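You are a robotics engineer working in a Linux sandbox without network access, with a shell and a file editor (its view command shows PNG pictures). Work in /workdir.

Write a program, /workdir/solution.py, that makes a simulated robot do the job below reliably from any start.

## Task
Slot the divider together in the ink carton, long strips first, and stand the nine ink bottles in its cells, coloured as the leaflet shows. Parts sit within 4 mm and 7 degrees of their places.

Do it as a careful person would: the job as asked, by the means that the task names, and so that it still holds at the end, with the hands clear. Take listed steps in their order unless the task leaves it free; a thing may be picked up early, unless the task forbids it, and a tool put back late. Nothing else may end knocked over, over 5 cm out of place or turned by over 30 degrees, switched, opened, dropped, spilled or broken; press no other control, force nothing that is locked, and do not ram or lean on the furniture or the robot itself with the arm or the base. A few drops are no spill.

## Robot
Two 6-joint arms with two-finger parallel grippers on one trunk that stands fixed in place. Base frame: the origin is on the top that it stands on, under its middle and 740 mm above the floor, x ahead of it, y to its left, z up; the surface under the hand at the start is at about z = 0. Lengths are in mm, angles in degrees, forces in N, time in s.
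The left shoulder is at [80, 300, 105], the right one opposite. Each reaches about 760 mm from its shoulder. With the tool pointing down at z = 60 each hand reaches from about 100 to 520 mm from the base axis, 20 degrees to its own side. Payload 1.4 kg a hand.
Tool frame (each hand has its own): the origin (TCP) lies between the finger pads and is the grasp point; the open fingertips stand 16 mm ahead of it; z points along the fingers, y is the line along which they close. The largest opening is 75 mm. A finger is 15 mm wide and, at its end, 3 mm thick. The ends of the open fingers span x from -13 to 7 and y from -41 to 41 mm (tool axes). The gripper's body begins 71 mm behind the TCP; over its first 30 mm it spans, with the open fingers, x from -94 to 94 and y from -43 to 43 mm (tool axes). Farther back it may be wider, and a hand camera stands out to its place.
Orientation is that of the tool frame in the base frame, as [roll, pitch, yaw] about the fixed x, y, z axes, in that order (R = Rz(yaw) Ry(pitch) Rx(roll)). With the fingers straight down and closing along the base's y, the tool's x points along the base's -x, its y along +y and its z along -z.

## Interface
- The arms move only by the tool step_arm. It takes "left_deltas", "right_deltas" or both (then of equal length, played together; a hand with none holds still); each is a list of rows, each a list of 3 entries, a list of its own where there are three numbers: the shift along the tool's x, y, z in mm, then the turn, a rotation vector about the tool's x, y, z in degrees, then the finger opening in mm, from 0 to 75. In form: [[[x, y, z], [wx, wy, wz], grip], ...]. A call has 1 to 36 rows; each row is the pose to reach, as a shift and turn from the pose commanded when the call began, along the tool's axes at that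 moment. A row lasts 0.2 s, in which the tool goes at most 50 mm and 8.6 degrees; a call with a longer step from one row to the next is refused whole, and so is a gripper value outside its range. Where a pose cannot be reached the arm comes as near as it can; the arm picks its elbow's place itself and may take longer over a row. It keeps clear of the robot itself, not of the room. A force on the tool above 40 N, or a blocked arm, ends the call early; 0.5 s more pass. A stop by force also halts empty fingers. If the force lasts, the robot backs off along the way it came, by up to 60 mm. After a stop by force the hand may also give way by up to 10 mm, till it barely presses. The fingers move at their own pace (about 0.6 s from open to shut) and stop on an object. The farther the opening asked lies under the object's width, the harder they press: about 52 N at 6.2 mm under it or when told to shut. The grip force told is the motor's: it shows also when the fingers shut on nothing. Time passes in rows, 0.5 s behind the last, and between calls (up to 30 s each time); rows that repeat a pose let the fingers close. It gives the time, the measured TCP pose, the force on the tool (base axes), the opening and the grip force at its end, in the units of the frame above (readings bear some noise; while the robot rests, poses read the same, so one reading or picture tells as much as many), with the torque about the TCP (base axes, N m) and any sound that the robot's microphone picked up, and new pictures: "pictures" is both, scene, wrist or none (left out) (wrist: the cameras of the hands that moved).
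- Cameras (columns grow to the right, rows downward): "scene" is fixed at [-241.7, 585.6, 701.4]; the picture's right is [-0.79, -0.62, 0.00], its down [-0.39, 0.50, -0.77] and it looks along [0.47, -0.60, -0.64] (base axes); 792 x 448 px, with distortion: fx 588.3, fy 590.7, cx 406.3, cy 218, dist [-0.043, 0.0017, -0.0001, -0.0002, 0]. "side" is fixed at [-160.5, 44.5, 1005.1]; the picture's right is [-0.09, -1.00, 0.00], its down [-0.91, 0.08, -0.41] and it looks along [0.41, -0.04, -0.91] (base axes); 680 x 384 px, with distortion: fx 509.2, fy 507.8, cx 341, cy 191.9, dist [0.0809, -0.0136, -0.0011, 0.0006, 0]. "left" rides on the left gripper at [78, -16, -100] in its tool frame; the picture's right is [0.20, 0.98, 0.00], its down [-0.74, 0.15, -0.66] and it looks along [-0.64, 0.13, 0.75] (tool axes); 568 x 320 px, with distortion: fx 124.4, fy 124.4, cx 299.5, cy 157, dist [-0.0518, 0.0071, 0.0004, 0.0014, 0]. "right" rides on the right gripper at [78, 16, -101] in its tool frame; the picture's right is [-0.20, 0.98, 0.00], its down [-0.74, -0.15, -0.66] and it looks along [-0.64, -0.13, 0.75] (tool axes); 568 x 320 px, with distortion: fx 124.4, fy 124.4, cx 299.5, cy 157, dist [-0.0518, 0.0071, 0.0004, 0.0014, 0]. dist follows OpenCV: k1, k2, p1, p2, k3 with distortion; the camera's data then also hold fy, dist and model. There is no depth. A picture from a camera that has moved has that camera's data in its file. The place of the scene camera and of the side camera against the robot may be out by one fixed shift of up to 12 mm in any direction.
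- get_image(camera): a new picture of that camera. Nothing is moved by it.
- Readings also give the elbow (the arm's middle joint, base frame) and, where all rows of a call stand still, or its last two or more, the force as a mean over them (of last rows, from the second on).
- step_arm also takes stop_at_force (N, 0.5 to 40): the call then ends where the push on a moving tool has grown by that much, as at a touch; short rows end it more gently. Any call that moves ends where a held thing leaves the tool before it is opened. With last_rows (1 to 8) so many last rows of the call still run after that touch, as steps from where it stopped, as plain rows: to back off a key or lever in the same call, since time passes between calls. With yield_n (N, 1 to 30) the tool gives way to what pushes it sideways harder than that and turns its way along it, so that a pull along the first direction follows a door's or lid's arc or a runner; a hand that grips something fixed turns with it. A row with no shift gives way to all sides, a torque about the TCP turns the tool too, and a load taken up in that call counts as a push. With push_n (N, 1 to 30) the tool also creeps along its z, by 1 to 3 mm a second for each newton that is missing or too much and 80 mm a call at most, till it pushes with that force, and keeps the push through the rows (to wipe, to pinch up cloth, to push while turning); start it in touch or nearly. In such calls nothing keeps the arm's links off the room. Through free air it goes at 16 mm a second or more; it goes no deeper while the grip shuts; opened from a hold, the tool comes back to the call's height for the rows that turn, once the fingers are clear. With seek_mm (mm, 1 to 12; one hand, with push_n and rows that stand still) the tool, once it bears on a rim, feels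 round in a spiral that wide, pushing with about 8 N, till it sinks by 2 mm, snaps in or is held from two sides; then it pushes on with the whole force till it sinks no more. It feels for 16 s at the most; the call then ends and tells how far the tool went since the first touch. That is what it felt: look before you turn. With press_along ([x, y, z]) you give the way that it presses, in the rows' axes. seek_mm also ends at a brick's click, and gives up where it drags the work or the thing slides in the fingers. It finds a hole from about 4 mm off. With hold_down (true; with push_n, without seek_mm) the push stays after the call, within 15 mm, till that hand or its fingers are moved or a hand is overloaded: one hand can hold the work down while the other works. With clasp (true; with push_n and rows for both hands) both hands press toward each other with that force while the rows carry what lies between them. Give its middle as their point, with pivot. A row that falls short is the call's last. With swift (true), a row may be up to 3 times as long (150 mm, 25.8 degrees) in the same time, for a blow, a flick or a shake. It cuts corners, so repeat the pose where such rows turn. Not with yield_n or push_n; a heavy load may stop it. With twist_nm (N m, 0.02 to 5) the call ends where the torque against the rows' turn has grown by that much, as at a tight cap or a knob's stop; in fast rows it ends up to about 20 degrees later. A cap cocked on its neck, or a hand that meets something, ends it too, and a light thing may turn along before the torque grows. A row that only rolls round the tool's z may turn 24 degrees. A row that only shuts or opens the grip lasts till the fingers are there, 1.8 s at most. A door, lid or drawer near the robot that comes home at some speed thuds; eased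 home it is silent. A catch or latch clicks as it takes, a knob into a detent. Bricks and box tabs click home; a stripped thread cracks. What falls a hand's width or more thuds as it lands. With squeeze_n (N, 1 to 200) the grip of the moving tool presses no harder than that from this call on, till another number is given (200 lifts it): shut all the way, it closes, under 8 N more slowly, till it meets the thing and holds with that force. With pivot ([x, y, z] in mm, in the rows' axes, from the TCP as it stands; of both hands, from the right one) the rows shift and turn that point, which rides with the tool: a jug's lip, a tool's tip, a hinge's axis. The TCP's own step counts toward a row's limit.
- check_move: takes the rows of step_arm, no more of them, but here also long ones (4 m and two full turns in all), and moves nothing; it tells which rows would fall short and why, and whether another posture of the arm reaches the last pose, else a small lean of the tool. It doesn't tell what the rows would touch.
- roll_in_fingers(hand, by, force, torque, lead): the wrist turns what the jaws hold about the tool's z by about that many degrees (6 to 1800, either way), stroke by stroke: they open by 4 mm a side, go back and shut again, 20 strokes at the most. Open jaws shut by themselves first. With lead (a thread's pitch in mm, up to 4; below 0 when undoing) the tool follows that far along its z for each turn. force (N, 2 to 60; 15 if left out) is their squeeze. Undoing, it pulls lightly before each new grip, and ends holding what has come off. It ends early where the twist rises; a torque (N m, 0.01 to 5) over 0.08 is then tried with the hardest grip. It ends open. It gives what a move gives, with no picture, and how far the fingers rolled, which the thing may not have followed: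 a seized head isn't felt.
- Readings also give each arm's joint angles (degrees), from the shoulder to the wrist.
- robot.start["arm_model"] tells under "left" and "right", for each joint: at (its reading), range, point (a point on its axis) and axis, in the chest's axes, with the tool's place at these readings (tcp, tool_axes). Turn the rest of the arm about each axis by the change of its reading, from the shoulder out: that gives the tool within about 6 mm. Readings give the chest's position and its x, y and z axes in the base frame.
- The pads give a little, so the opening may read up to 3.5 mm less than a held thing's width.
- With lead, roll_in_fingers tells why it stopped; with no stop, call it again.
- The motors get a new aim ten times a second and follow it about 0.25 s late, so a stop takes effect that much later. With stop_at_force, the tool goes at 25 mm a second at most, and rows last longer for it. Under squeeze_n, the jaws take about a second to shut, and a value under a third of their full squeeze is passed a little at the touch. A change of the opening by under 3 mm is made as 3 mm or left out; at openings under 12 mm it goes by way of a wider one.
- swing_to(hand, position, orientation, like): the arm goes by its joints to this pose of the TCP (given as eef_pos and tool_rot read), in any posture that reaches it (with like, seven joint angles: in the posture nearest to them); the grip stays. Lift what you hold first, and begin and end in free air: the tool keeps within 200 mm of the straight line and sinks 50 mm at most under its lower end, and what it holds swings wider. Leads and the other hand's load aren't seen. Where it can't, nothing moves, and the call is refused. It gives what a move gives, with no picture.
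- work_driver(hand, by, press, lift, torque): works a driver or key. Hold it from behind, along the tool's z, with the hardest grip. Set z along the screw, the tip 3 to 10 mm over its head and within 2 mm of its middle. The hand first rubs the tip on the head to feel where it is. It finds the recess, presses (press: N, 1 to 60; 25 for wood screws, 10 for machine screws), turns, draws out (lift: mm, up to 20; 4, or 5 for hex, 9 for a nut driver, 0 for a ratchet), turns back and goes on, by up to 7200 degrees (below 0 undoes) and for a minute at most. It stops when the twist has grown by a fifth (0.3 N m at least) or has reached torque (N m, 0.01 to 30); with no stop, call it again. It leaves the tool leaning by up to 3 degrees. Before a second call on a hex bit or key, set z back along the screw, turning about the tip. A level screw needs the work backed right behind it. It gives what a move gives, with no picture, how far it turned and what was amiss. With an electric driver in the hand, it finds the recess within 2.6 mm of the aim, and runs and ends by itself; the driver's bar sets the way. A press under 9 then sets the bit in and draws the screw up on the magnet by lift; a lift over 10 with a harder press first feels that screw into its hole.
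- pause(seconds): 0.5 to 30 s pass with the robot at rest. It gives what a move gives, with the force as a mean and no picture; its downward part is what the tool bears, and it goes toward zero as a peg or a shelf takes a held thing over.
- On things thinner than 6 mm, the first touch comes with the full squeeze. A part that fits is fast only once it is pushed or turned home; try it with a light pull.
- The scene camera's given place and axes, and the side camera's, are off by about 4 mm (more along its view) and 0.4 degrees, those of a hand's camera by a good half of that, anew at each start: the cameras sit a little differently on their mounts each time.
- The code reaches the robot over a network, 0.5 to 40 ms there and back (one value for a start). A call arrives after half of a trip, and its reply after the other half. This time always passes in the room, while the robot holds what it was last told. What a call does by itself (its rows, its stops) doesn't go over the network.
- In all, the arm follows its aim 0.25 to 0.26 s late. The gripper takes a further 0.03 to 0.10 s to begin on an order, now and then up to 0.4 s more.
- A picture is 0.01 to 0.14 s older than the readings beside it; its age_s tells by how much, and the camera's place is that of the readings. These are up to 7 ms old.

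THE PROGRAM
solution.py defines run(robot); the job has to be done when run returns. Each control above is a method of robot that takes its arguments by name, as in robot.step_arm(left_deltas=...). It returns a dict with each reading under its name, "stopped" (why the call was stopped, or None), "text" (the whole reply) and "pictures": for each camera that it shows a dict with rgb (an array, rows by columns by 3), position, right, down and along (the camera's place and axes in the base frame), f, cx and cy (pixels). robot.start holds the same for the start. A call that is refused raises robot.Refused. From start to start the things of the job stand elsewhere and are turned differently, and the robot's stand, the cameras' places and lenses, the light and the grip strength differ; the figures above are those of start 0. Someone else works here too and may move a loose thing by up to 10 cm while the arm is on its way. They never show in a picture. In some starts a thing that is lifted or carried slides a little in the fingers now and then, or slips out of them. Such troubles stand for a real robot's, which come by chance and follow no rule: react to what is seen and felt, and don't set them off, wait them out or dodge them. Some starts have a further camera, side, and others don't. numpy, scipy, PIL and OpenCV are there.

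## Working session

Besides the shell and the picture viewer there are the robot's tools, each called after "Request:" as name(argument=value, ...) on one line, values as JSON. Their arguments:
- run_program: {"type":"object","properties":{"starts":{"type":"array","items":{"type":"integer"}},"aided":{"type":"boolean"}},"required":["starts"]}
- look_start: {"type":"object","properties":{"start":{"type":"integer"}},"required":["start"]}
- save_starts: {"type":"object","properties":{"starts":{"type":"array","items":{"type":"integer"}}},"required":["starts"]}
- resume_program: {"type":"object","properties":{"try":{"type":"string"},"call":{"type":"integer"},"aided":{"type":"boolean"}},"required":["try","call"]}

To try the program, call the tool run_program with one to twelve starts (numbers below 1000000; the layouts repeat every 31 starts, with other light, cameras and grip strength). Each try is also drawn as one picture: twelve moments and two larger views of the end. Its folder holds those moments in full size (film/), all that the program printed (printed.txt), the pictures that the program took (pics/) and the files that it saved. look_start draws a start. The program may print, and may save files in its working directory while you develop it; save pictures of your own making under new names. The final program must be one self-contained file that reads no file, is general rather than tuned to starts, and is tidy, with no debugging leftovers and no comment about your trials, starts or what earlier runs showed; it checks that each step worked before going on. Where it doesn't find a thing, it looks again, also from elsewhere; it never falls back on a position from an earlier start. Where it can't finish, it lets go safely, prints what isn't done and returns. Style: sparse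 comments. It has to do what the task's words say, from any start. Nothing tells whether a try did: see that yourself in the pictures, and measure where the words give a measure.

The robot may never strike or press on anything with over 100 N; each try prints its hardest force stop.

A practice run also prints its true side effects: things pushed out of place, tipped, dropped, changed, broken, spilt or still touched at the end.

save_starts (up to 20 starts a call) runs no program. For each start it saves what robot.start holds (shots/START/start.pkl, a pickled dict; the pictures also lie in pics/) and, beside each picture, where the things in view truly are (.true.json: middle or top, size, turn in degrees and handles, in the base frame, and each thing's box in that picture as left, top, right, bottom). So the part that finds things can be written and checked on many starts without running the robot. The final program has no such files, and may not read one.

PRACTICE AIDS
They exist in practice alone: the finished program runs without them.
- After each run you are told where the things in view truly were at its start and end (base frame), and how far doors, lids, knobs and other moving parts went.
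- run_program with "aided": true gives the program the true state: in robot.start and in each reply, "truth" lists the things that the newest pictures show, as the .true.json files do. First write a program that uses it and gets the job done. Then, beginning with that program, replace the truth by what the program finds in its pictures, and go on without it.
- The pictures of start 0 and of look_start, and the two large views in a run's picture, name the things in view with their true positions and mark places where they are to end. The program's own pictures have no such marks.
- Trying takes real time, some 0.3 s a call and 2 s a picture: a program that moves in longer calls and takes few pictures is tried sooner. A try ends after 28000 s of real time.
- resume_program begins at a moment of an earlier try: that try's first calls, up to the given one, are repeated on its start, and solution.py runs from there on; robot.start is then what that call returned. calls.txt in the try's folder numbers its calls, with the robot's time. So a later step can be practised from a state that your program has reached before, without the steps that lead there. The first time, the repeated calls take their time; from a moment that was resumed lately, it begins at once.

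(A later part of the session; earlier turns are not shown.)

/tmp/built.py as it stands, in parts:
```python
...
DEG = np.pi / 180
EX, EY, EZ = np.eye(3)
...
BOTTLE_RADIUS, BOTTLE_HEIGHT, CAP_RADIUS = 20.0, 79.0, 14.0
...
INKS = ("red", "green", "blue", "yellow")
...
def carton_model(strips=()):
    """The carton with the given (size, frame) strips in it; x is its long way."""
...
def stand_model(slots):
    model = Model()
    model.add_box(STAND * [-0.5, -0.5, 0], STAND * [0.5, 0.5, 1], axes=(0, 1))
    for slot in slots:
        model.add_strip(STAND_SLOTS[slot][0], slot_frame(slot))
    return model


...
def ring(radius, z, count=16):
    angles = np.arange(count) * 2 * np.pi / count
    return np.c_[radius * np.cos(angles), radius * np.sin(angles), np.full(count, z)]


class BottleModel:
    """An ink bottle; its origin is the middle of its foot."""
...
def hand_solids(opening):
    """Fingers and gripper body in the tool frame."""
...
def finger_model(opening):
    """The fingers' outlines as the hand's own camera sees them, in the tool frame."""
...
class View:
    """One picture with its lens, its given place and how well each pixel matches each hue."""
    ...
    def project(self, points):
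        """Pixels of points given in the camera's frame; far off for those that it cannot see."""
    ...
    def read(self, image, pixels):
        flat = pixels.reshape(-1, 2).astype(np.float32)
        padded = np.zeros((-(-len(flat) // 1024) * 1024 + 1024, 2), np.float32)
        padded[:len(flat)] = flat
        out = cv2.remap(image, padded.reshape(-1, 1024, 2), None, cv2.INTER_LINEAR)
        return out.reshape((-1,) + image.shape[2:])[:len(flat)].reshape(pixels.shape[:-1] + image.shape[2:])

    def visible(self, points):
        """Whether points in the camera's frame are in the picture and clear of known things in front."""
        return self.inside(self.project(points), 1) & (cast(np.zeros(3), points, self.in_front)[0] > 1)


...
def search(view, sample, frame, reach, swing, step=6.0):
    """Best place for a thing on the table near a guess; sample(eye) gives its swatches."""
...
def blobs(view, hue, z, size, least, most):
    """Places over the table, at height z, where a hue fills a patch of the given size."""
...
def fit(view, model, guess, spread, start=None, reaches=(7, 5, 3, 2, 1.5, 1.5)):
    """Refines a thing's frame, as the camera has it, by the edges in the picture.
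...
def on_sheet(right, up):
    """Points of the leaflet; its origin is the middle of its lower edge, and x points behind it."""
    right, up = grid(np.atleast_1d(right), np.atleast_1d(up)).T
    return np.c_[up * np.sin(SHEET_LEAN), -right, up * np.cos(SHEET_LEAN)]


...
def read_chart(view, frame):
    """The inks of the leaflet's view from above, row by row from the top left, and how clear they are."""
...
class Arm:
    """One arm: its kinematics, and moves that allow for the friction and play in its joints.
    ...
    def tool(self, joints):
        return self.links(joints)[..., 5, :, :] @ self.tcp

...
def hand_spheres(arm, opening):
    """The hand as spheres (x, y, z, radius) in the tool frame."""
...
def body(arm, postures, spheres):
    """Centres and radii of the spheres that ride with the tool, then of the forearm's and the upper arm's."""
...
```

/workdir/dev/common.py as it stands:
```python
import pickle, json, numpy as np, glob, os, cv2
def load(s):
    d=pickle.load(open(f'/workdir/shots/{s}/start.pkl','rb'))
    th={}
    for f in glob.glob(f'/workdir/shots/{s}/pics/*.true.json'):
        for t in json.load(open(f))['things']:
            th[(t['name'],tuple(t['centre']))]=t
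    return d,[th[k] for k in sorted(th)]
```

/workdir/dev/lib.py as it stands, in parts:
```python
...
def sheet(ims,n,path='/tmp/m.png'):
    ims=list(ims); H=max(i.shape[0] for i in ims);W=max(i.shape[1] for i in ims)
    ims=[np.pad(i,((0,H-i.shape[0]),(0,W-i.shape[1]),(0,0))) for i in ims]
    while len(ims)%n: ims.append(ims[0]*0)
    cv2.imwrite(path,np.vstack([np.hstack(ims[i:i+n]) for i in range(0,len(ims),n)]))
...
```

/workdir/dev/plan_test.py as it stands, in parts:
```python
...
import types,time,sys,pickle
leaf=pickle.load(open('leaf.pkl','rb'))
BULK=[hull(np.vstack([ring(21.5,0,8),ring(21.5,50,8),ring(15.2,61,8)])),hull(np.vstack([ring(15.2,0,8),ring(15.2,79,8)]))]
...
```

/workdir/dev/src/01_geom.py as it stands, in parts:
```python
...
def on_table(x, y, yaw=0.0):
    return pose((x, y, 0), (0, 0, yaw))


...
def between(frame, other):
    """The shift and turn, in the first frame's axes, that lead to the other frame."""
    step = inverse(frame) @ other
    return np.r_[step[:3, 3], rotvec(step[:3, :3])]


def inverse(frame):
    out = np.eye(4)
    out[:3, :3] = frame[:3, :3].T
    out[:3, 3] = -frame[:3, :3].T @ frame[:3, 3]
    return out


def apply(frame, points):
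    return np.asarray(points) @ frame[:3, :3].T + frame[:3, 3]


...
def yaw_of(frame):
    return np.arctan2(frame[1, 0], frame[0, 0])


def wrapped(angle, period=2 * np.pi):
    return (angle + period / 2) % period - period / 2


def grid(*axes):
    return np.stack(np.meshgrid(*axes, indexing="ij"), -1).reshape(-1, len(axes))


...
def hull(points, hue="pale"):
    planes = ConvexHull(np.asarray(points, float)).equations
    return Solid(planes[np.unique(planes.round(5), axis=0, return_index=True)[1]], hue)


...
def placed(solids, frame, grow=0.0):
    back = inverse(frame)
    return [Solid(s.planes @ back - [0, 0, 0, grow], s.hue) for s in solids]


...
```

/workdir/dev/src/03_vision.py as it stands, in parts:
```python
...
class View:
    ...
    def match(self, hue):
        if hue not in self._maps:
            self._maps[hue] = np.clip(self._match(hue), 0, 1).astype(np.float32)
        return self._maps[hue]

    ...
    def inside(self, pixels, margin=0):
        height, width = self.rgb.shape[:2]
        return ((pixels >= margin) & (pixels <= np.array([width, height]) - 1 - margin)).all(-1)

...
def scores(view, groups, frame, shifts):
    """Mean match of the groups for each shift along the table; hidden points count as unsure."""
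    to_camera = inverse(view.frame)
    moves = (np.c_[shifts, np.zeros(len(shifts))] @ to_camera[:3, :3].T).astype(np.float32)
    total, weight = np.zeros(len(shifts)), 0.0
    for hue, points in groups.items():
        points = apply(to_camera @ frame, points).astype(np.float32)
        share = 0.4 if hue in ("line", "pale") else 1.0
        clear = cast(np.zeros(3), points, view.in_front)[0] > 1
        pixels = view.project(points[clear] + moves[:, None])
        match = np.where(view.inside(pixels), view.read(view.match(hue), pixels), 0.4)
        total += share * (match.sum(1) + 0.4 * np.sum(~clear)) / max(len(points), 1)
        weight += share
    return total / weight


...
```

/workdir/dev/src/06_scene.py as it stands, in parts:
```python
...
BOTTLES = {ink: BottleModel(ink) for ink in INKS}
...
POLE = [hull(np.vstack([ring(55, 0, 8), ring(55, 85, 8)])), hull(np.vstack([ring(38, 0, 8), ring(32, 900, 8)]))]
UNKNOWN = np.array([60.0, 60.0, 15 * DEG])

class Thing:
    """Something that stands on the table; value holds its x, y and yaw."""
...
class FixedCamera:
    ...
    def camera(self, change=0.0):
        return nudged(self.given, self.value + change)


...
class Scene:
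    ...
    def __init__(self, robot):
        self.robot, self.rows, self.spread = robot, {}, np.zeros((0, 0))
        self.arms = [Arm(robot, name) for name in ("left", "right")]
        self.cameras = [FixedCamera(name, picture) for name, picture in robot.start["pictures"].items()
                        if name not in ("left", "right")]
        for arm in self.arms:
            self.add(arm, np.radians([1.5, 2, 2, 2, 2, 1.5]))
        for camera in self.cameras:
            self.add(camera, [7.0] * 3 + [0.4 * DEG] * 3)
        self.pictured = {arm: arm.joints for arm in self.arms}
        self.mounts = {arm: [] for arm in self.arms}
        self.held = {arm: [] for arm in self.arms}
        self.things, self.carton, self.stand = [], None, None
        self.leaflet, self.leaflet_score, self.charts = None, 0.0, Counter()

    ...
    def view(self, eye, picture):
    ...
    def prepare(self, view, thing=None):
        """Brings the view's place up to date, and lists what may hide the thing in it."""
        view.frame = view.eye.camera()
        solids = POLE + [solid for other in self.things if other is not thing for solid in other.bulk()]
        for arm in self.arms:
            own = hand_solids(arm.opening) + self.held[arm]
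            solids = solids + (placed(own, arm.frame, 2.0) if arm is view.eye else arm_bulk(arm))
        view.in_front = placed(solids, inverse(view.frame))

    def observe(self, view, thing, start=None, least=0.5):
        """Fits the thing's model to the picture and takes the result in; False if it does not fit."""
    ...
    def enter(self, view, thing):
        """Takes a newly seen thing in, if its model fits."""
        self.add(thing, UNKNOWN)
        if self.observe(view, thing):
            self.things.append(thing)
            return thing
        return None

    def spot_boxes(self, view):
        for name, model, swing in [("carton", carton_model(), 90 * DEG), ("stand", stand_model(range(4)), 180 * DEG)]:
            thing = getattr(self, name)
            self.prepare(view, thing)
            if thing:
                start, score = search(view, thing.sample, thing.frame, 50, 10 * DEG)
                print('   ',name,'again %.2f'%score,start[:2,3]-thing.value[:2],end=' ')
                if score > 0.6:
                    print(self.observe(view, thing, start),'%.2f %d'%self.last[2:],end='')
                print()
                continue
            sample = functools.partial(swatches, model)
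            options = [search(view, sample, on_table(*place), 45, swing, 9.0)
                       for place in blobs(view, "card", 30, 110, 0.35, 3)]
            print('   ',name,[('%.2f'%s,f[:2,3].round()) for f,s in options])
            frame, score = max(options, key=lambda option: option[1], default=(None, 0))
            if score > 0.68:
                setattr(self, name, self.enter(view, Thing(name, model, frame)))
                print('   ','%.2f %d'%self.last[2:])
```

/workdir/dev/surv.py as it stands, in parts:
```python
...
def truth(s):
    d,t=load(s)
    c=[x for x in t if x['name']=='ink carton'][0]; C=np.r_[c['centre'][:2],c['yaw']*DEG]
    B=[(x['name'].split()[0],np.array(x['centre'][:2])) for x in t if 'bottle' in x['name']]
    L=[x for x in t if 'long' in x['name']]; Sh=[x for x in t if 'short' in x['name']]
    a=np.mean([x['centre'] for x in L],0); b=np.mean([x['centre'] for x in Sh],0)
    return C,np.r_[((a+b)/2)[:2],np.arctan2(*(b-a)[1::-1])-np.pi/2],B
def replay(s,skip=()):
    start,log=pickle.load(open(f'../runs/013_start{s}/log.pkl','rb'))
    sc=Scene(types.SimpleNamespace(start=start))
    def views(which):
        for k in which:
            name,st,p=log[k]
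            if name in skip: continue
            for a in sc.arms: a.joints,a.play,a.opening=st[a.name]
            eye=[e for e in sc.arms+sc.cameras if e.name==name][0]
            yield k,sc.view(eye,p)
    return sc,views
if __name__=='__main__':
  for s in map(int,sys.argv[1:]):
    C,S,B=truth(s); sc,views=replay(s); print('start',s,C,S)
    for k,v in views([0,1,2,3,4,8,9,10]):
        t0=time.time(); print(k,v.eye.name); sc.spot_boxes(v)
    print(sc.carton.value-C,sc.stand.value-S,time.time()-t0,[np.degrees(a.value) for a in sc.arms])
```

```bash
cd /workdir/dev; python3 - <<'E'
s=open('src/06_scene.py').read()
i=s.index("    def spot_boxes(self, view):")
s=s[:i]+'''    def spot_boxes(self, view):
        for name, model, swing in [("carton", carton_model(), 90 * DEG), ("stand", stand_model(range(4)), 180 * DEG)]:
            thing = getattr(self, name)
            self.prepare(view, thing)
            if thing:
                start, score = search(view, thing.sample, thing.frame, 60, 10 * DEG)
                if score > 0.6:
                    self.observe(view, thing, start)
                continue
            options = [search(view, functools.partial(swatches, model), on_table(*place), 45, swing, 9.0)
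                       for place in blobs(view, "card", 30, 110, 0.35, 3)]
            frame, score = max(options, key=lambda option: option[1], default=(None, 0))
            if score > 0.7:
                setattr(self, name, self.enter(view, Thing(name, model, frame)))

    def spot_leaflet(self, view):
        self.prepare(view)
        view.in_front = view.in_front[:len(view.in_front) - (self.leaflet is not None)]
        frame, score = search(view, leaflet_swatches, on_table(480, -80), (170, 480), 10 * DEG, 8.0)
        chart, margin = read_chart(view, frame)
        print('  leaf',frame[:2,3].round(),'%.2f %.2f'%(score,margin),''.join(c[0] for c in chart))
        if score > max(self.leaflet_score, 0.72):
            self.leaflet, self.leaflet_score = frame, score
        if score > 0.66 and margin > 0.15:
            self.charts[chart] += margin

    def spot_bottles(self, view):
        """Finds the bottles that stand in view, and drops those that are plainly no longer there."""
        seen = []
        for ink in INKS:
            self.prepare(view)
            for place in blobs(view, ink, 60, 30, 0.4, 10):
                known = [bottle for bottle in self.bottles if bottle.name == ink]
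                self.prepare(view, nearest(known, place, 70))
                if not view.visible(apply(inverse(view.frame), [(*place, 60)])).all():
                    continue
                frame, score = search(view, functools.partial(swatches, BOTTLES[ink]), on_table(*place), 36, 0)
                bottle = nearest(known, frame[:2, 3], 38)
                if bottle in seen: continue
                self.last=Fit(0,0,0,0)
                if score < 0.55:
                    pass
                elif bottle is None:
                    bottle = self.enter(view, Thing(ink, BOTTLES[ink], frame))
                    seen+=[bottle]*bool(bottle)
                elif self.observe(view, bottle, frame):
                    seen.append(bottle)
                self.log.append((view.eye.name,ink,frame[:2,3],score,*self.last[2:],np.linalg.norm(view.frame[:3,3]-frame[:3,3])/view.focal[0]))
        for bottle in seen:
            bottle.votes += 1


def nearest(things, place, reach):
    distances = {thing: np.linalg.norm(thing.value[:2] - place) for thing in things}
    return min((thing for thing in things if distances[thing] < reach), key=distances.get, default=None)
'''
s=s.replace('''        view.in_front = placed(solids, inverse(view.frame))
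''','''        if self.leaflet is not None:
            solids += placed([WEDGE], self.leaflet)
        view.in_front = placed(solids, inverse(view.frame))
''').replace("UNKNOWN =","WEDGE = hull(np.vstack([on_sheet([-215, 215], [-5, 300]), on_sheet([-215, 215], 0) + 140 * EX]))\nUNKNOWN =")
s=s.replace("self.things, self.carton","self.log=[]\n        self.things, self.carton")
open('src/06_scene.py','w').write(s)
s=open('surv.py').read()
i=s.index("if __name__")
s=s[:i]+'''if __name__=='__main__':
  LOG=[]
  for s in map(int,sys.argv[1:]):
    C,S,B=truth(s); sc,views=replay(s,['side']); print('start',s); t0=time.time()
    for k,v in views([0,1,2,3,4,8,9,10]):
        sc.spot_boxes(v); sc.spot_leaflet(v); sc.spot_bottles(v)
    print(sc.carton.value-C,sc.stand.value-S,'%.0fs'%(time.time()-t0))
    print(' '.join('%s%d:%.0f'%(b.name[0],b.votes,min(np.linalg.norm(b.value[:2]-p) for n,p in B if n==b.name)) for b in sc.bottles))
    for e in sc.log: LOG.append((s,*e,min(np.linalg.norm(e[2]-p) for n,p in B if n==e[1])))
  pickle.dump(LOG,open('/tmp/log.pkl','wb'))
  T=np.array([e[4:] for e in LOG if e[-1]<35]); print(len(T),np.percentile(T,[1,5,25,50,95],axis=0))
  for e in LOG:
    if e[-1]>=35 and e[4]>0.52: print(e[:3],e[3].round(),np.array(e[4:]))
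'''
open('surv.py','w').write(s)
E
python3 surv.py 0 6 13 16 20 26 28
```

```text
start 0
  leaf [447. -48.] 0.53 0.00 bgrgygrgb
  leaf [448. -56.] 0.56 0.00 rrrrrrrrr
  leaf [386. -37.] 0.52 0.00 rrrrggrgg
  leaf [429. -42.] 0.56 0.00 rrrrrrrrb
  leaf [402. -71.] 0.68 0.63 bgrgygrgb
  leaf [435. -58.] 0.66 0.00 bgrgyrrgr
  leaf [432. -56.] 0.72 0.91 bgrgygrgb
[-2.46  2.28  0.01] [-3.65  3.27  0.  ] 11s
b4:2 r4:2 r2:2 g5:2 g3:3 g2:2 b4:2 g3:2
start 6
  leaf [456. 198.] 0.85 0.50 bgrgygrgb
  leaf [435. 197.] 0.74 0.92 bgrgygrgb
  leaf [ 387. -173.] 0.38 0.00 rrrrrrrrr
  leaf [ 335. -158.] 0.36 0.00 rrrrrrrrr
  leaf [414.  55.] 0.51 0.00 yyryggrgg
  leaf [ 669. -274.] 0.39 0.00 rrrrrrrrr
  leaf [296. 141.] 0.53 0.00 rggrbbrbb
[1.61 0.72 3.14] [ 2.42  1.48 -0.01] 12s
r4:3 r6:2 g5:2 g2:2 g5:1 g4:1 b3:2 b5:1 y1:2
start 13
  leaf [ 553. -201.] 0.81 0.12 bgrgygrgb
  leaf [422. 278.] 0.63 0.00 bbrbbbbbb
  leaf [ 580. -477.] 0.41 0.00 rrrrrrrrr
  leaf [ 581. -203.] 0.48 0.00 rbbrrrrrr
  leaf [ 570. -213.] 0.70 0.00 bgrgyrrgb
  leaf [477. 243.] 0.53 0.00 rrrbrrbbb
  leaf [ 574. -208.] 0.71 0.00 brrgrrrgr
[12.18  1.36 -0.  ] [11.5  2.9  0. ] 11s
r4:13 r2:16 g5:12 g4:13 g4:12 g2:12 b3:13 b5:12 y3:15
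start 16
  leaf [ 582. -332.] 0.85 0.76 bgrgygrgb
  leaf [449. 298.] 0.55 0.00 bbbbbbrrr
  leaf [467. 275.] 0.54 0.00 brrbbbbbb
  leaf [ 300. -125.] 0.44 0.00 gggrrgrrr
  leaf [ 558. -331.] 0.67 0.00 bgrryrrrb
  leaf [ 569. -320.] 0.73 0.26 bgrgygrgb
  leaf [470. 212.] 0.43 0.00 rbbbbbbbb
[10.45  7.31  3.16] [6.7  8.9  0.03] 10s
r1:15 g4:13 g4:18 g3:19 b5:11 g3:22 b1:14 r1:17 y2:22
start 20
  leaf [444. 234.] 0.42 0.00 rrrrrrrrr
  leaf [480. 144.] 0.86 1.00 bgrgygrgb
  leaf [493. -49.] 0.58 0.00 rrrrrrrry
  leaf [468.  64.] 0.61 0.00 rrrggrggr
  leaf [455. 136.] 0.54 0.00 rgrrygrgb
  leaf [361. 374.] 0.58 0.00 bbbbbbrbb
  leaf [467. 154.] 0.54 0.01 bgrgygrgb
[ 5.51  1.7  -3.15] [ 5.84 -0.07  0.  ] 12s
r5:3 y4:5 g4:5 b5:8 r4:4 g3:4 g3:3 b4:5 g2:5
start 26
  leaf [ 556. -290.] 0.90 0.80 bgrgygrgb
  leaf [407. 236.] 0.60 0.00 bbrbbbbbb
  leaf [456. 181.] 0.56 0.00 brrbbbbbb
  leaf [467. 118.] 0.56 0.00 rrrbbrbbr
  leaf [481. 114.] 0.57 0.18 bbbbbbbbb
  leaf [ 545. -337.] 0.57 0.00 grrygrgbr
  leaf [446. 128.] 0.55 0.00 rrbbbbbbb
[-6.58 -7.63 -3.15] [-3.78 -6.74 -0.01] 11s
g4:8 r2:14 g4:8 b3:12 r1:15 g2:10 g2:12 y2:12 b1:17
start 28
  leaf [ 548. -435.] 0.79 0.00 bgrgygrgb
  leaf [425. 223.] 0.59 0.00 bbbrbbrbb
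  leaf [472. 208.] 0.51 0.00 rbrrrbrbb
  leaf [ 541. -424.] 0.37 0.00 rrrrrrrrr
  leaf [ 534. -425.] 0.55 0.00 brrryrrgg
  leaf [ 508. -417.] 0.57 0.41 bgrgygrgg
  leaf [ 537. -315.] 0.53 0.00 rrrrrrrrrTraceback (most recent call last):
  File "/workdir/dev/surv.py", line 28, in <module>
    print(sc.carton.value-C,sc.stand.value-S,'%.0fs'%(time.time()-t0))
          ^^^^^^^^^^^^^^^
AttributeError: 'NoneType' object has no attribute 'value'
```

```bash
cd /workdir/dev; cat > z.py <<'E'
from surv import *
s=int(sys.argv[1]); start,log=pickle.load(open(f'../runs/013_start{s}/log.pkl','rb'))
ims=[]
for k in map(int,sys.argv[2:]):
    im=log[k][2]['rgb'][...,::-1]; im=cv2.resize(im,(568,320),interpolation=cv2.INTER_AREA); im=np.clip(im*1.3,0,255).astype(np.uint8); cv2.putText(im,'%d %s'%(k,log[k][0]),(3,14),0,.5,(0,255,255)); ims.append(im)
sheet(ims,3)
E
python3 z.py 28 0 3 4 8 9 10 11 12 13
```

```text
(no output)
```

View /tmp/m.png

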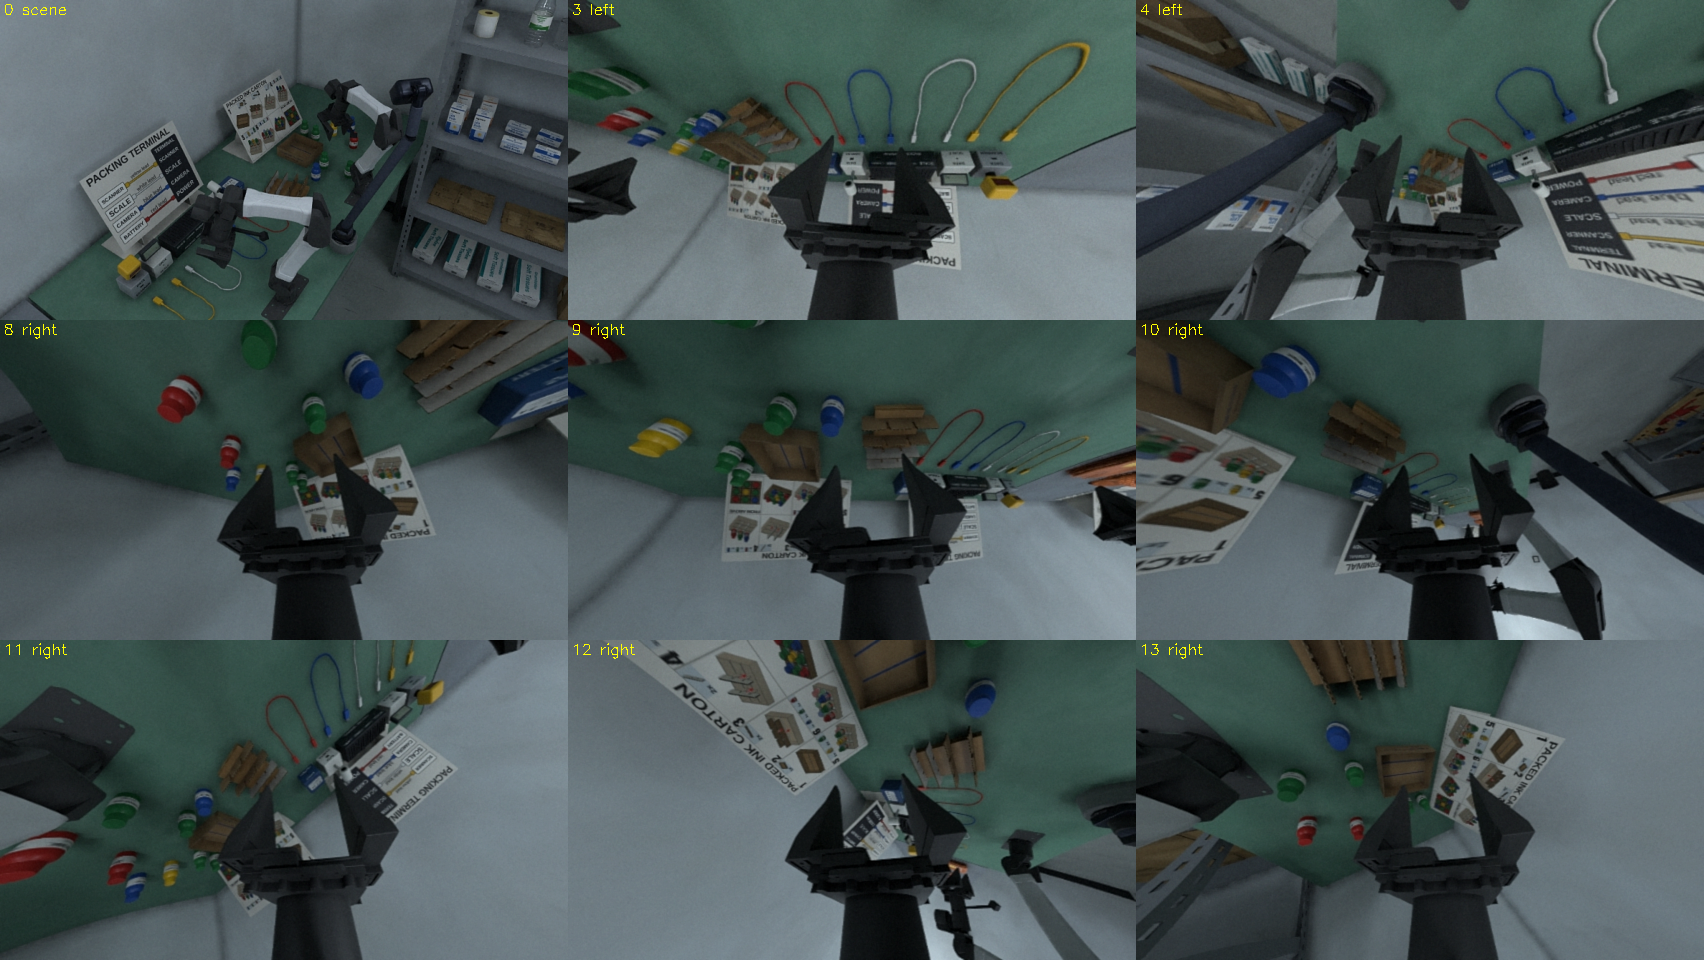

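```bash
cd /workdir/dev; python3 - <<'E'
s=open('src/03_vision.py').read()
s=s.replace('''        match = np.where(view.inside(pixels), view.read(view.match(hue), pixels), 0.4)
        total += share * (match.sum(1) + 0.4 * np.sum(~clear)) / max(len(points), 1)
''','''        inside = view.inside(pixels)
        unsure = 0.3 * (len(points) - inside.sum(1)) + 1e-3
        total += share * ((view.read(view.match(hue), pixels) * inside).sum(1) + 0.4 * unsure) / (inside.sum(1) + unsure)
''')
open('src/03_vision.py','w').write(s)
s=open('src/06_scene.py').read()
s=s.replace('''        self.prepare(view)
        view.in_front = view.in_front[:len(view.in_front) - (self.leaflet is not None)]
        frame, score = search(view, leaflet_swatches, on_table(480, -80), (170, 480), 10 * DEG, 8.0)
''','''        view.frame, view.in_front = view.eye.camera(), []
        frame, score = search(view, leaflet_swatches, on_table(480, -80), (170, 480), 10 * DEG, 8.0)
''')
open('src/06_scene.py','w').write(s)
E
cat > z.py <<'E'
from surv import *
R=[];LF=[]
leaf=pickle.load(open('leaf.pkl','rb'))
for s in (0,6,13,16,20,26,28):
    C,S,B=truth(s)
    for k in range(14):
        sc,views=replay(s)
        (_,v),=views([k])
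        v.frame, v.in_front = v.eye.camera(), []
        frame, score = search(v, leaflet_swatches, on_table(480, -80), (170, 480), 10 * DEG, 8.0)
        chart, margin = read_chart(v, frame)
        LF.append((s,k,np.linalg.norm(frame[:2,3]-leaf[s][0][:2,3]),score,margin,''.join(c[0] for c in chart)=='bgrgygrgb'))
        for name, model, swing, T in [("carton", carton_model(), 90 * DEG,C), ("stand", stand_model(range(4)), 180 * DEG,S)]:
            sc.prepare(v)
            for place in blobs(v, "card", 30, 110, 0.3, 3):
                sc,views=replay(s); (_,v),=views([k])
                f,score=search(v, functools.partial(swatches, model), on_table(*place), 45, swing, 9.0)
                if score<0.5: continue
                sc.enter(v,Thing(name,model,f))
                good=np.linalg.norm(f[:2,3]-T[:2])<70 and abs(wrapped(yaw_of(f)-T[2],2*swing))<0.25
                R.append((name=='stand',good,s,k,score,*sc.last[2:],np.linalg.norm(f[:2,3]-T[:2]),wrapped(yaw_of(f)-T[2],2*swing)/DEG))
pickle.dump((np.array(R),np.array(LF)),open('/tmp/r.pkl','wb'))
R=np.array(R);LF=np.array(LF)
for n in (0,1):
    G=R[(R[:,0]==n)&(R[:,1]==1)]; print(n,len(G),np.percentile(G[:,4:7],[5,25,50,75],axis=0).T)
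    F=R[(R[:,0]==n)&(R[:,1]==0)]; print(F[np.argsort(-F[:,4]-F[:,5])[:10],2:])
F=LF[LF[:,2]>70]; print('leaf false',F[np.argsort(-F[:,3])[:5]]); F=LF[LF[:,5]==0]; print('chart false',F[np.argsort(-F[:,4])[:5]])
for s in (0,6,13,16,20,26,28): print(s,[(int(k),round(a,2),round(b,2)) for _,k,_,a,b,_ in LF[(LF[:,0]==s)&(LF[:,5]==1)].tolist()])
E
time python3 z.py
```

```text
0 62 [[  0.61   0.65   0.73   0.8 ]
 [  0.77   0.94   0.99   1.  ]
 [ 91.65 159.75 184.5  227.  ]]
[[ 20.     2.     0.61   1.    44.    31.34 -76.  ]
 [ 28.     6.     0.63   0.92  50.   288.3    8.6 ]
 [ 13.     3.     0.68   0.8  203.    75.77  -5.4 ]
 [ 13.     4.     0.65   0.81 187.    72.42   1.  ]
 [ 28.     4.     0.56   0.89 241.    83.22 -81.4 ]
 [ 16.     4.     0.57   0.87 185.    87.44  25.  ]
 [ 16.     3.     0.61   0.79 186.   150.29 -71.4 ]
 [ 26.    13.     0.61   0.75  50.   224.67  -2.6 ]
 [  0.     6.     0.69   0.65  68.   236.33 -66.  ]
 [ 26.     6.     0.65   0.67  38.   217.97 -85.  ]]
1 64 [[  0.64   0.75   0.8    0.84]
 [  0.63   0.73   0.83   0.9 ]
 [ 82.15 128.   171.5  198.75]]
[[ 28.     1.     0.59   0.82  89.   313.38 -12.78]
 [ 28.     1.     0.73   0.68 102.     7.21  17.62]
 [ 13.     1.     0.69   0.62  74.   357.75 -81.43]
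 [ 28.     6.     0.66   0.65  35.    24.59 -95.18]
 [ 16.     1.     0.6    0.69 120.   227.06  57.08]
 [ 26.     1.     0.68   0.56  79.   230.02   2.47]
 [ 13.     4.     0.61   0.54 118.   297.72 -37.83]
 [ 26.     4.     0.57   0.54  63.   265.79 -29.13]
 [ 13.    11.     0.67   0.44  48.   363.78 106.17]
 [ 28.     4.     0.56   0.5  119.   384.33 -28.78]]
leaf false [[ 16.    12.   119.89   0.73   0.     0.  ]
 [ 13.     2.   502.7    0.65   0.     0.  ]
 [ 16.     2.   619.87   0.64   0.     0.  ]
 [ 16.     5.   599.08   0.64   0.17   0.  ]
 [ 26.     2.   473.02   0.64   0.     0.  ]]
chart false [[ 28.     9.    20.27   0.67   0.4    0.  ]
 [ 26.     8.   419.35   0.62   0.18   0.  ]
 [ 16.     5.   599.08   0.64   0.17   0.  ]
 [ 28.    11.   599.31   0.59   0.14   0.  ]
 [ 16.     4.   619.9    0.55   0.12   0.  ]]
0 [(0, 0.61, 0.0), (1, 0.9, 0.81), (5, 0.73, 0.01), (8, 0.72, 0.71), (10, 0.7, 0.83), (12, 0.76, 0.36), (13, 0.77, 0.77)]
6 [(0, 0.85, 0.56), (1, 0.75, 0.56), (2, 0.64, 0.99), (3, 0.6, 0.06), (4, 0.62, 0.28), (5, 0.61, 0.36)]
13 [(0, 0.81, 0.11), (1, 0.91, 0.46), (12, 0.82, 0.76), (13, 0.73, 0.07)]
16 [(0, 0.85, 0.81), (1, 0.9, 0.38), (9, 0.72, 0.23)]
20 [(1, 0.95, 0.73), (2, 0.89, 0.92), (3, 0.65, 0.0), (4, 0.74, 0.18), (5, 0.65, 0.1), (10, 0.61, 0.01), (11, 0.74, 0.01)]
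26 [(0, 0.9, 0.8), (1, 0.89, 0.54), (9, 0.67, 0.09), (12, 0.93, 0.95)]
28 [(0, 0.79, 0.0)]
real	3m50.673s
user	3m39.532s
sys	0m9.319s
```

```bash
cd /workdir/dev; cat > src/06_scene.py <<'E'

# ---------------------------------------------------------------- what stands where

BOTTLES = {ink: BottleModel(ink) for ink in INKS}
BOTTLE_BULK = [hull(np.vstack([ring(21.5, 0, 8), ring(21.5, 50, 8), ring(15.2, 61, 8)])),
               hull(np.vstack([ring(15.2, 0, 8), ring(15.2, BOTTLE_HEIGHT, 8)]))]
POLE = [hull(np.vstack([ring(55, 0, 8), ring(55, 85, 8)])), hull(np.vstack([ring(38, 0, 8), ring(32, 900, 8)]))]
LEAFLET_BULK = [hull(np.vstack([on_sheet([-215, 215], [0, 300]), on_sheet([-215, 215], 0) + 140 * EX]))]
UNKNOWN = np.array([60.0, 60.0, 15 * DEG])


class Thing:
    """Something that stands on the table; value holds its x, y and yaw."""

    def __init__(self, name, model, frame):
        self.name, self.model, self.contents, self.votes = name, model, [], 0
        self.value = np.array([frame[0, 3], frame[1, 3], yaw_of(frame)])

    @property
    def frame(self):
        return on_table(*self.value)

    def bulk(self):
        return placed(BOTTLE_BULK if self.name in INKS else self.model.solids + self.contents, self.frame)


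class FixedCamera:
    """value holds the shift and turn of its true place from the given one."""

    def __init__(self, name, picture):
        self.name, self.given, self.value = name, View(picture).frame, np.zeros(6)


def nearest(things, place, reach):
    distances = {thing: np.linalg.norm(thing.value[:2] - place) for thing in things}
    return min((thing for thing in things if distances[thing] < reach), key=distances.get, default=None)


def arm_bulk(arm):
    centres, radii = body(arm, arm.posture, hand_spheres(arm, arm.opening))
    points = centres[:, None] + radii[:, None, None] * grid(*[(-0.75, 0.75)] * 3)
    return [hull(points[part].reshape(-1, 3)) for part in (np.s_[:-14], np.s_[-14:-11], np.s_[-12:-6], np.s_[-7:])]


class Scene:
    """One Kalman filter over the things' places, the arms' joint errors and the fixed cameras' errors."""

    def __init__(self, robot):
        self.robot, self.rows, self.spread = robot, {}, np.zeros((0, 0))
        self.arms = [Arm(robot, name) for name in ("left", "right")]
        self.cameras = [FixedCamera(name, picture) for name, picture in robot.start["pictures"].items()
                        if name not in ("left", "right")]
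        for arm in self.arms:
            self.add(arm, np.radians([1.5, 2, 2, 2, 2, 1.5]))
        for camera in self.cameras:
            self.add(camera, [7.0] * 3 + [0.4 * DEG] * 3)
        self.pictured = {arm: arm.joints for arm in self.arms}
        self.mounts = {arm: [] for arm in self.arms}
        self.things, self.carton, self.stand = [], None, None
        self.leaflet, self.leaflet_score, self.charts = None, 0.0, Counter()

    @property
    def bottles(self):
        return [thing for thing in self.things if thing.name in INKS]

    def add(self, member, sigmas):
        self.rows[member] = len(self.spread) + np.arange(len(sigmas))
        self.spread = np.pad(self.spread, (0, len(sigmas)))
        self.loosen(member, sigmas)

    def loosen(self, member, sigmas):
        self.spread[self.rows[member], self.rows[member]] += np.square(sigmas)

    def look(self, eye, held=()):
        """A new picture; held lists solids, in the tool frame, of what that hand carries."""
        view = View(self.robot.get_image(camera=eye.name)["pictures"][eye.name])
        view.eye, view.hand = eye, []
        view.room = POLE + [solid for arm in self.arms if arm is not eye for solid in arm_bulk(arm)]
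        if eye in self.arms:
            if eye.opening > 70:
                self.find_fingers(view, eye)
            links = eye.posture - eye.value
            view.place = lambda value: eye.tool(links + value) @ eye.mount
            view.hand = placed(hand_solids(eye.opening) + list(held), inverse(eye.mount), 2.0)
            view.joints = eye.joints
        else:
            view.place = functools.partial(nudged, eye.given)
        self.prepare(view)
        return view

    def find_fingers(self, view, arm):
        """Sets the camera's place on the hand by where it sees the open fingers."""
        spread = np.diag([3.0] * 3 + [0.001] * 3) ** 2
        found = fit(view, finger_model(75.0), inverse(arm.mount), spread, reaches=(4, 3, 2, 1.5))
        if found.support > 0.55:
            self.mounts[arm].append(inverse(found.frame)[:3, 3])
            arm.mount[:3, 3] = np.median(self.mounts[arm], 0)

    def prepare(self, view, *subjects):
        """Brings the view's place up to date, and lists what may hide the subjects in it."""
        view.frame = view.place(view.eye.value)
        solids = view.room + [solid for thing in self.things if thing not in subjects for solid in thing.bulk()]
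        if self.leaflet is not None:
            solids += placed(LEAFLET_BULK, self.leaflet)
        view.in_front = view.hand + placed(solids, inverse(view.frame))

    def fit_thing(self, view, thing, start):
        def relative(change):
            return inverse(view.place(view.eye.value + change[:6])) @ on_table(*(thing.value + change[6:]))

        self.prepare(view, thing)
        guess, rows = relative(np.zeros(9)), np.r_[self.rows[view.eye], self.rows[thing]]
        slopes = np.stack([between(guess, relative(d)) for d in np.eye(9) * 1e-4], -1) * 1e4
        pixel = np.linalg.norm(guess[:3, 3]) / view.focal[0]
        noise = pixel * np.repeat([0.2, (0.7 if thing.name in INKS else 0.15) * DEG], 3)
        spread = slopes @ self.spread[np.ix_(rows, rows)] @ slopes.T + np.diag(noise ** 2)
        found = fit(view, thing.model, guess, spread, None if start is None else inverse(view.frame) @ start)
        gain = self.spread[:, rows] @ slopes.T @ np.linalg.inv(spread)
        gained = spread - np.linalg.inv(np.linalg.inv(spread) + found.information)
        return found, gain @ between(guess, found.frame), gain @ gained @ gain.T

    def observe(self, view, thing, start=None, least=0.55):
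        """Fits the thing's model to the picture and takes the result in; False if it does not fit."""
        if view.eye in self.arms and view.joints is not self.pictured[view.eye]:
            # The links flex by a share of the joints' travel.
            self.loosen(view.eye, np.hypot(0.05 * DEG, 0.012 * (view.joints - self.pictured[view.eye])))
            self.pictured[view.eye] = view.joints
        found, change, gained = self.fit_thing(view, thing, start)
        self.last = found
        if found.support < least or found.count < 12:
            return False
        self.spread -= gained
        for member, rows in self.rows.items():
            member.value = member.value + change[rows]
        self.prepare(view)
        return True

    def enter(self, view, thing, least=0.55):
        """Takes a newly seen thing in, if its model fits."""
        self.add(thing, UNKNOWN)
        if not self.observe(view, thing, least=least):
            del self.rows[thing]
            return None
        self.things.append(thing)
        return thing

    def discover(self, views, name, model, swing):
        """Takes the carton or the stand in from the view that shows it best."""
        options = []
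        for view in views:
            self.prepare(view)
            for place in blobs(view, "card", 30, 110, 0.3, 3):
                pixel = np.linalg.norm(view.frame[:3, 3] - [*place, 0]) / view.focal[0]
                if pixel < 4.5 and not nearest([thing for thing in (self.carton, self.stand) if thing], place, 100):
                    frame, score = search(view, functools.partial(swatches, model), on_table(*place), 45, swing, 9.0)
                    options.append((score - 0.03 * pixel, view, frame))
        for score, view, frame in sorted(options, key=lambda option: -option[0]):
            thing = score > 0.56 and self.enter(view, Thing(name, model, frame), 0.7)
            DEBUG(name,view.eye.name,'%.2f'%score,frame[:2,3],self.last[2:])
            if thing:
                return thing
        return None

    def refind(self, view, thing, reach, swing):
        """Looks for a known thing round about its place."""
        self.prepare(view, thing)
        start, score = search(view, functools.partial(swatches, thing.model), thing.frame, reach, swing)
        return start if score > 0.6 else None

    def spot_leaflet(self, view):
        view.frame, view.in_front = view.place(view.eye.value), []
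        frame, score = search(view, leaflet_swatches, on_table(480, -80), (170, 480), 10 * DEG, 8.0)
        chart, margin = read_chart(view, frame)
        DEBUG('  leaf',frame[:2,3].round(),'%.2f %.2f'%(score,margin),''.join(c[0] for c in chart))
        if score + 0.15 * margin > max(self.leaflet_score, 0.75):
            self.leaflet, self.leaflet_score = frame, score + 0.15 * margin
        if score > 0.6 and margin > 0.1:
            self.charts[chart] += margin

    def spot_bottles(self, view):
        """Finds the bottles that stand in view, and drops those that are plainly no longer there."""
        seen = []
        for ink in INKS:
            sample = functools.partial(swatches, BOTTLES[ink])
            self.prepare(view)
            for place in blobs(view, ink, 60, 30, 0.4, 10):
                known = [bottle for bottle in self.bottles if bottle.name == ink]
                self.prepare(view, nearest([bottle for bottle in known if bottle not in seen], place, 80))
                if not view.visible(apply(inverse(view.frame), [(*place, 60)])).all():
                    continue
                frame, score = search(view, sample, on_table(*place), 36, 0)
                bottle = nearest(known, frame[:2, 3], 38)
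                if score < 0.55 or bottle in seen:
                    continue
                if bottle is None:
                    seen.append(score > 0.62 and self.enter(view, Thing(ink, BOTTLES[ink], frame), 0.65))
                elif self.observe(view, bottle, frame):
                    seen.append(bottle)
                LOG.append((view.eye.name,ink,frame[:2,3],score,*self.last[2:],np.linalg.norm(view.frame[:3,3]-frame[:3,3])/view.focal[0]))
        for bottle in self.bottles:
            bottle.votes = min(bottle.votes + (bottle in seen), 2) - 2 * (bottle not in seen and self.absent(view, bottle))
            if bottle.votes <= 0:
                DEBUG('dropped',bottle.name,bottle.value)
                self.things.remove(bottle)

    def absent(self, view, bottle):
        """Whether the view shows the bottle's place well, and none of its ink there."""
        self.prepare(view, bottle)
        points = apply(inverse(view.frame) @ bottle.frame, np.vstack([ring(8, z, 4) for z in (50, 62, 74)]))
        clear = view.visible(points).all() and np.linalg.norm(points[0]) < 3.5 * view.focal[0]
        return clear and view.read(view.match(bottle.name), view.project(points)).mean() < 0.15

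    def digest(self, views):
        if self.leaflet is None:
            for view in views:
                self.spot_leaflet(view)
        self.carton = self.carton or self.discover(views, "carton", carton_model(), 90 * DEG)
        self.stand = self.stand or self.discover(views, "stand", stand_model(range(4)), 180 * DEG)
        for view in views:
            for thing in filter(None, (self.carton, self.stand)):
                start = self.refind(view, thing, 60, 10 * DEG)
                if start is not None:
                    self.observe(view, thing, start, 0.65)
            self.spot_bottles(view)
E
cat >> lib.py <<'E'
LOG=[]
def DEBUG(*a): print(*a)
E
python3 - <<'E'
s=open('surv.py').read()
i=s.index("def replay")
s=s[:i]+'''import lib
def replay(s,skip=()):
    start,log=pickle.load(open(f'../runs/013_start{s}/log.pkl','rb'))
    rob=types.SimpleNamespace(start=start); sc=Scene(rob)
    def views(which):
        for k in which:
            name,st,p=log[k]
            if name in skip: continue
            for a in sc.arms: a.joints,a.play,a.opening=st[a.name]
            eye=[e for e in sc.arms+sc.cameras if e.name==name][0]
            rob.get_image=lambda camera:{'pictures':{camera:p}}
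            yield sc.look(eye)
    return sc,views
if __name__=='__main__':
  ALL=[]; lib.DEBUG=lambda *a: a[0]!='  leaf' and print('   ',*a)
  for s in map(int,sys.argv[1:]):
    C,S,B=truth(s); sc,views=replay(s,['side']); print('start',s); t0=time.time(); LOG.clear()
    for which in ([0,1,2,3,4,8,9,10],[5,6,7,11,12,13]):
        sc.digest(list(views(which)))
        print(sc.carton and sc.carton.value-C,sc.stand and sc.stand.value-S,'%.0fs'%(time.time()-t0),sc.leaflet[:2,3],[round(float(x),2) for x in sc.charts.values()],len(sc.bottles),' '.join('%s%d:%.0f'%(b.name[0],b.votes,min(np.linalg.norm(b.value[:2]-p) for n,p in B if n==b.name)) for b in sc.bottles))
    for e in LOG: ALL.append((s,*e,min(np.linalg.norm(e[2]-p) for n,p in B if n==e[1])))
  T=np.array([e[4:] for e in ALL if e[-1]<35]); print(len(T),np.percentile(T,[1,5,25,50,95],axis=0))
  for e in ALL:
    if e[-1]>=35 and e[4]>0.52: print(e[:3],e[3].round(),np.array(e[4:]))
'''
open('surv.py','w').write(s)
E
python3 surv.py 0 6 13 16 > /tmp/a.txt 2>&1 & python3 surv.py 20 26 28; wait; cat /tmp/a.txt
```

```text
start 20
    carton left 0.82 [199.56 178.  ] (np.float64(1.0), 203)
    stand scene 0.84 [217.4  369.44] (np.float64(0.9008498583569405), 318)
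[ 6.47  0.73 -3.15] [ 7.08 -0.08 -0.  ] 16s [459.84 175.36] [1.09] 9 r2:4 y2:7 g2:7 b2:9 g2:7 g2:5 b2:7 g2:8 r2:6
[ 6.05  0.59 -3.15] [ 6.99 -0.39 -0.  ] 23s [459.84 175.36] [1.09] 9 r2:4 y2:7 g2:6 b2:8 g2:5 g2:4 b2:6 g2:6 r2:5
start 26
    carton scene 0.71 [ 396.8 -305.6] (np.float64(0.9338842975206612), 147)
    stand right 0.82 [ 263.16 -147.84] (np.float64(0.6741935483870968), 209)
    stand right 0.81 [ 277.44 -141.44] (np.float64(0.7441860465116279), 192)
[-5.7  -6.09 -3.15] [-3.46 -5.24 -0.01] 16s [ 550.4  -289.92] [0.8, 0.18] 9 g2:8 r2:13 g2:7 r1:14 g2:9 b2:11 y2:11 g1:10 b1:14
[-5.08 -7.69 -3.15] [-2.47 -6.74 -0.01] 23s [ 550.4  -289.92] [0.8, 0.18] 9 g2:8 r2:13 g2:7 r2:15 g2:11 b2:12 y2:13 g2:13 b2:16
start 28
    carton right 0.56 [ 324.56 -127.84] (np.float64(0.26506024096385544), 46)
    carton right 0.56 [ 321.  -117.8] (np.float64(0.26506024096385544), 46)
    carton scene 0.55 [ 411.44 -399.28] (np.float64(0.26506024096385544), 46)
    carton right 0.55 [ 417.6 -392. ] (np.float64(0.26506024096385544), 46)
    carton right 0.52 [ 417.56 -382.4 ] (np.float64(0.26506024096385544), 46)
    carton scene 0.48 [ 315.84 -130.6 ] (np.float64(0.26506024096385544), 46)
    carton left 0.48 [ 319.56 -152.84] (np.float64(0.26506024096385544), 46)
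    carton right 0.47 [ 324.08 -130.36] (np.float64(0.26506024096385544), 46)
    carton right 0.46 [ 399.32 -375.76] (np.float64(0.26506024096385544), 46)
    carton left 0.44 [ 312.44 -130.56] (np.float64(0.26506024096385544), 46)
    stand right 0.78 [ 324.6  -113.84] (np.float64(0.6351351351351351), 141)
    stand right 0.77 [ 328.16 -121.  ] (np.float64(0.8195876288659794), 159)
None [-8.56 -2.54 -0.01] 17s [ 547.84 -434.88] [0.38] 8 g2:13 g2:10 b2:9 r2:15 g2:12 b2:18 r1:15 y1:16
    carton right 0.71 [ 400.8 -383.4] (np.float64(1.0), 147)
[-10.27  -3.48  -3.15] [-7.92 -2.6  -0.01] 25s [ 547.84 -434.88] [0.38] 8 g2:11 g2:9 b2:9 r2:14 g2:11 b2:15 r2:14 y2:15
150 [[ 0.56  0.42 16.98  2.1   1.67]
 [ 0.6   0.53 22.    2.27  3.21]
 [ 0.68  0.74 40.25  3.01  5.6 ]
 [ 0.74  0.88 55.    3.58  8.69]
 [ 0.85  1.   69.    6.53 16.43]]
(26, 'scene', 'blue') [365. 248.] [  0.57   0.98  56.     1.82 746.21]
(26, 'left', 'blue') [390. 223.] [  0.56   0.75  58.     3.05 724.99]
(26, 'left', 'blue') [388. 151.] [  0.56   0.75  58.     3.04 654.13]
(28, 'left', 'blue') [382. 231.] [  0.56   0.63  45.     3.03 516.48]
(28, 'left', 'blue') [381. 155.] [  0.56   0.63  45.     3.   442.13]
start 0
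    carton left 0.76 [250.16  83.4 ] (np.float64(0.9777777777777777), 236)
    stand left 0.82 [273.16 285.44] (np.float64(0.6727272727272727), 222)
    stand left 0.79 [269.44 290.  ] (np.float64(0.725), 203)
[-1.67  1.02  0.01] [-2.73  1.85  0.  ] 17s [466.88 -49.6 ] [1.43] 8 r2:1 r2:1 g2:1 g2:3 g2:1 b2:0 g2:1 b2:1
[-2.03  1.09  0.01] [-2.98  1.87  0.  ] 24s [466.88 -49.6 ] [1.43] 8 r2:1 r2:2 g2:1 g2:3 g2:2 b2:1 g2:1 b2:1
start 6
    carton scene 0.76 [330.   170.88] (np.float64(0.9946236559139785), 223)
    stand left 0.74 [344.6  358.56] (np.float64(0.6985815602836879), 197)
    stand left 0.72 [336.04 358.56] (np.float64(0.6545454545454545), 180)
    stand scene 0.64 [348.04 360.92] (np.float64(0.7692307692307693), 180)
[0.87 1.35 3.14] [ 1.13  1.81 -0.01] 15s [459.2 192. ] [1.81] 8 r2:3 r2:4 g2:2 g2:4 g2:4 b2:2 g1:3 b2:2
[1.57 1.3  3.14] [ 1.8   1.78 -0.01] 22s [459.2 192. ] [1.81] 8 r2:3 r2:4 g2:2 g2:3 g2:2 b2:2 g2:3 b2:2
start 13
    carton scene 0.67 [ 401.4 -352. ] (np.float64(1.0), 224)
    stand scene 0.82 [294.16  -8.  ] (np.float64(0.9090909090909091), 180)
[12.66  1.85 -0.  ] [11.84  2.52  0.  ] 17s [ 557.76 -208.64] [0.11] 9 r2:14 r2:16 g2:13 g2:13 g2:13 g2:13 b2:14 b2:12 y2:15
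[13.48  1.67  0.  ] [12.29  2.3   0.  ] 24s [ 557.76 -208.64] [0.11] 9 r2:14 r2:17 g2:13 g2:14 g2:13 g2:13 b2:14 b2:13 y2:16
start 16
    carton scene 0.70 [ 385.16 -234.6 ] (np.float64(0.9836956521739131), 214)
    stand scene 0.85 [393.16 -26.76] (np.float64(0.9088050314465409), 289)
[10.32  6.62  3.16] [6.8  7.72 0.02] 17s [ 589.76 -332.16] [1.03] 9 r1:14 g2:18 g2:18 g2:12 b2:11 y2:20 b1:15 r1:16 g2:20
[11.72  7.63  3.16] [7.55 8.82 0.02] 23s [ 589.76 -332.16] [1.03] 9 r2:16 g2:20 g2:20 g2:14 b2:12 y2:22 b2:16 r2:19 g2:23
219 [[ 0.56  0.51 10.18  1.89  0.57]
 [ 0.58  0.58 21.8   2.15  1.04]
 [ 0.69  0.7  39.    2.88  3.01]
 [ 0.76  0.8  50.    3.37  7.51]
 [ 0.86  0.97 68.    5.53 18.9 ]]
(13, 'left', 'blue') [395. 343.] [  0.56   0.75  53.     2.91 521.23]
(13, 'left', 'blue') [401. 250.] [  0.55   0.75  53.     3.08 437.46]
(16, 'left', 'green') [ 450. -412.] [ 0.56  0.51 36.    6.28 39.7 ]
(16, 'right', 'blue') [471.   9.] [  0.58   0.72  50.     4.31 313.15]
(16, 'left', 'blue') [380. 357.] [  0.57   0.68  23.     2.89 564.81]
```

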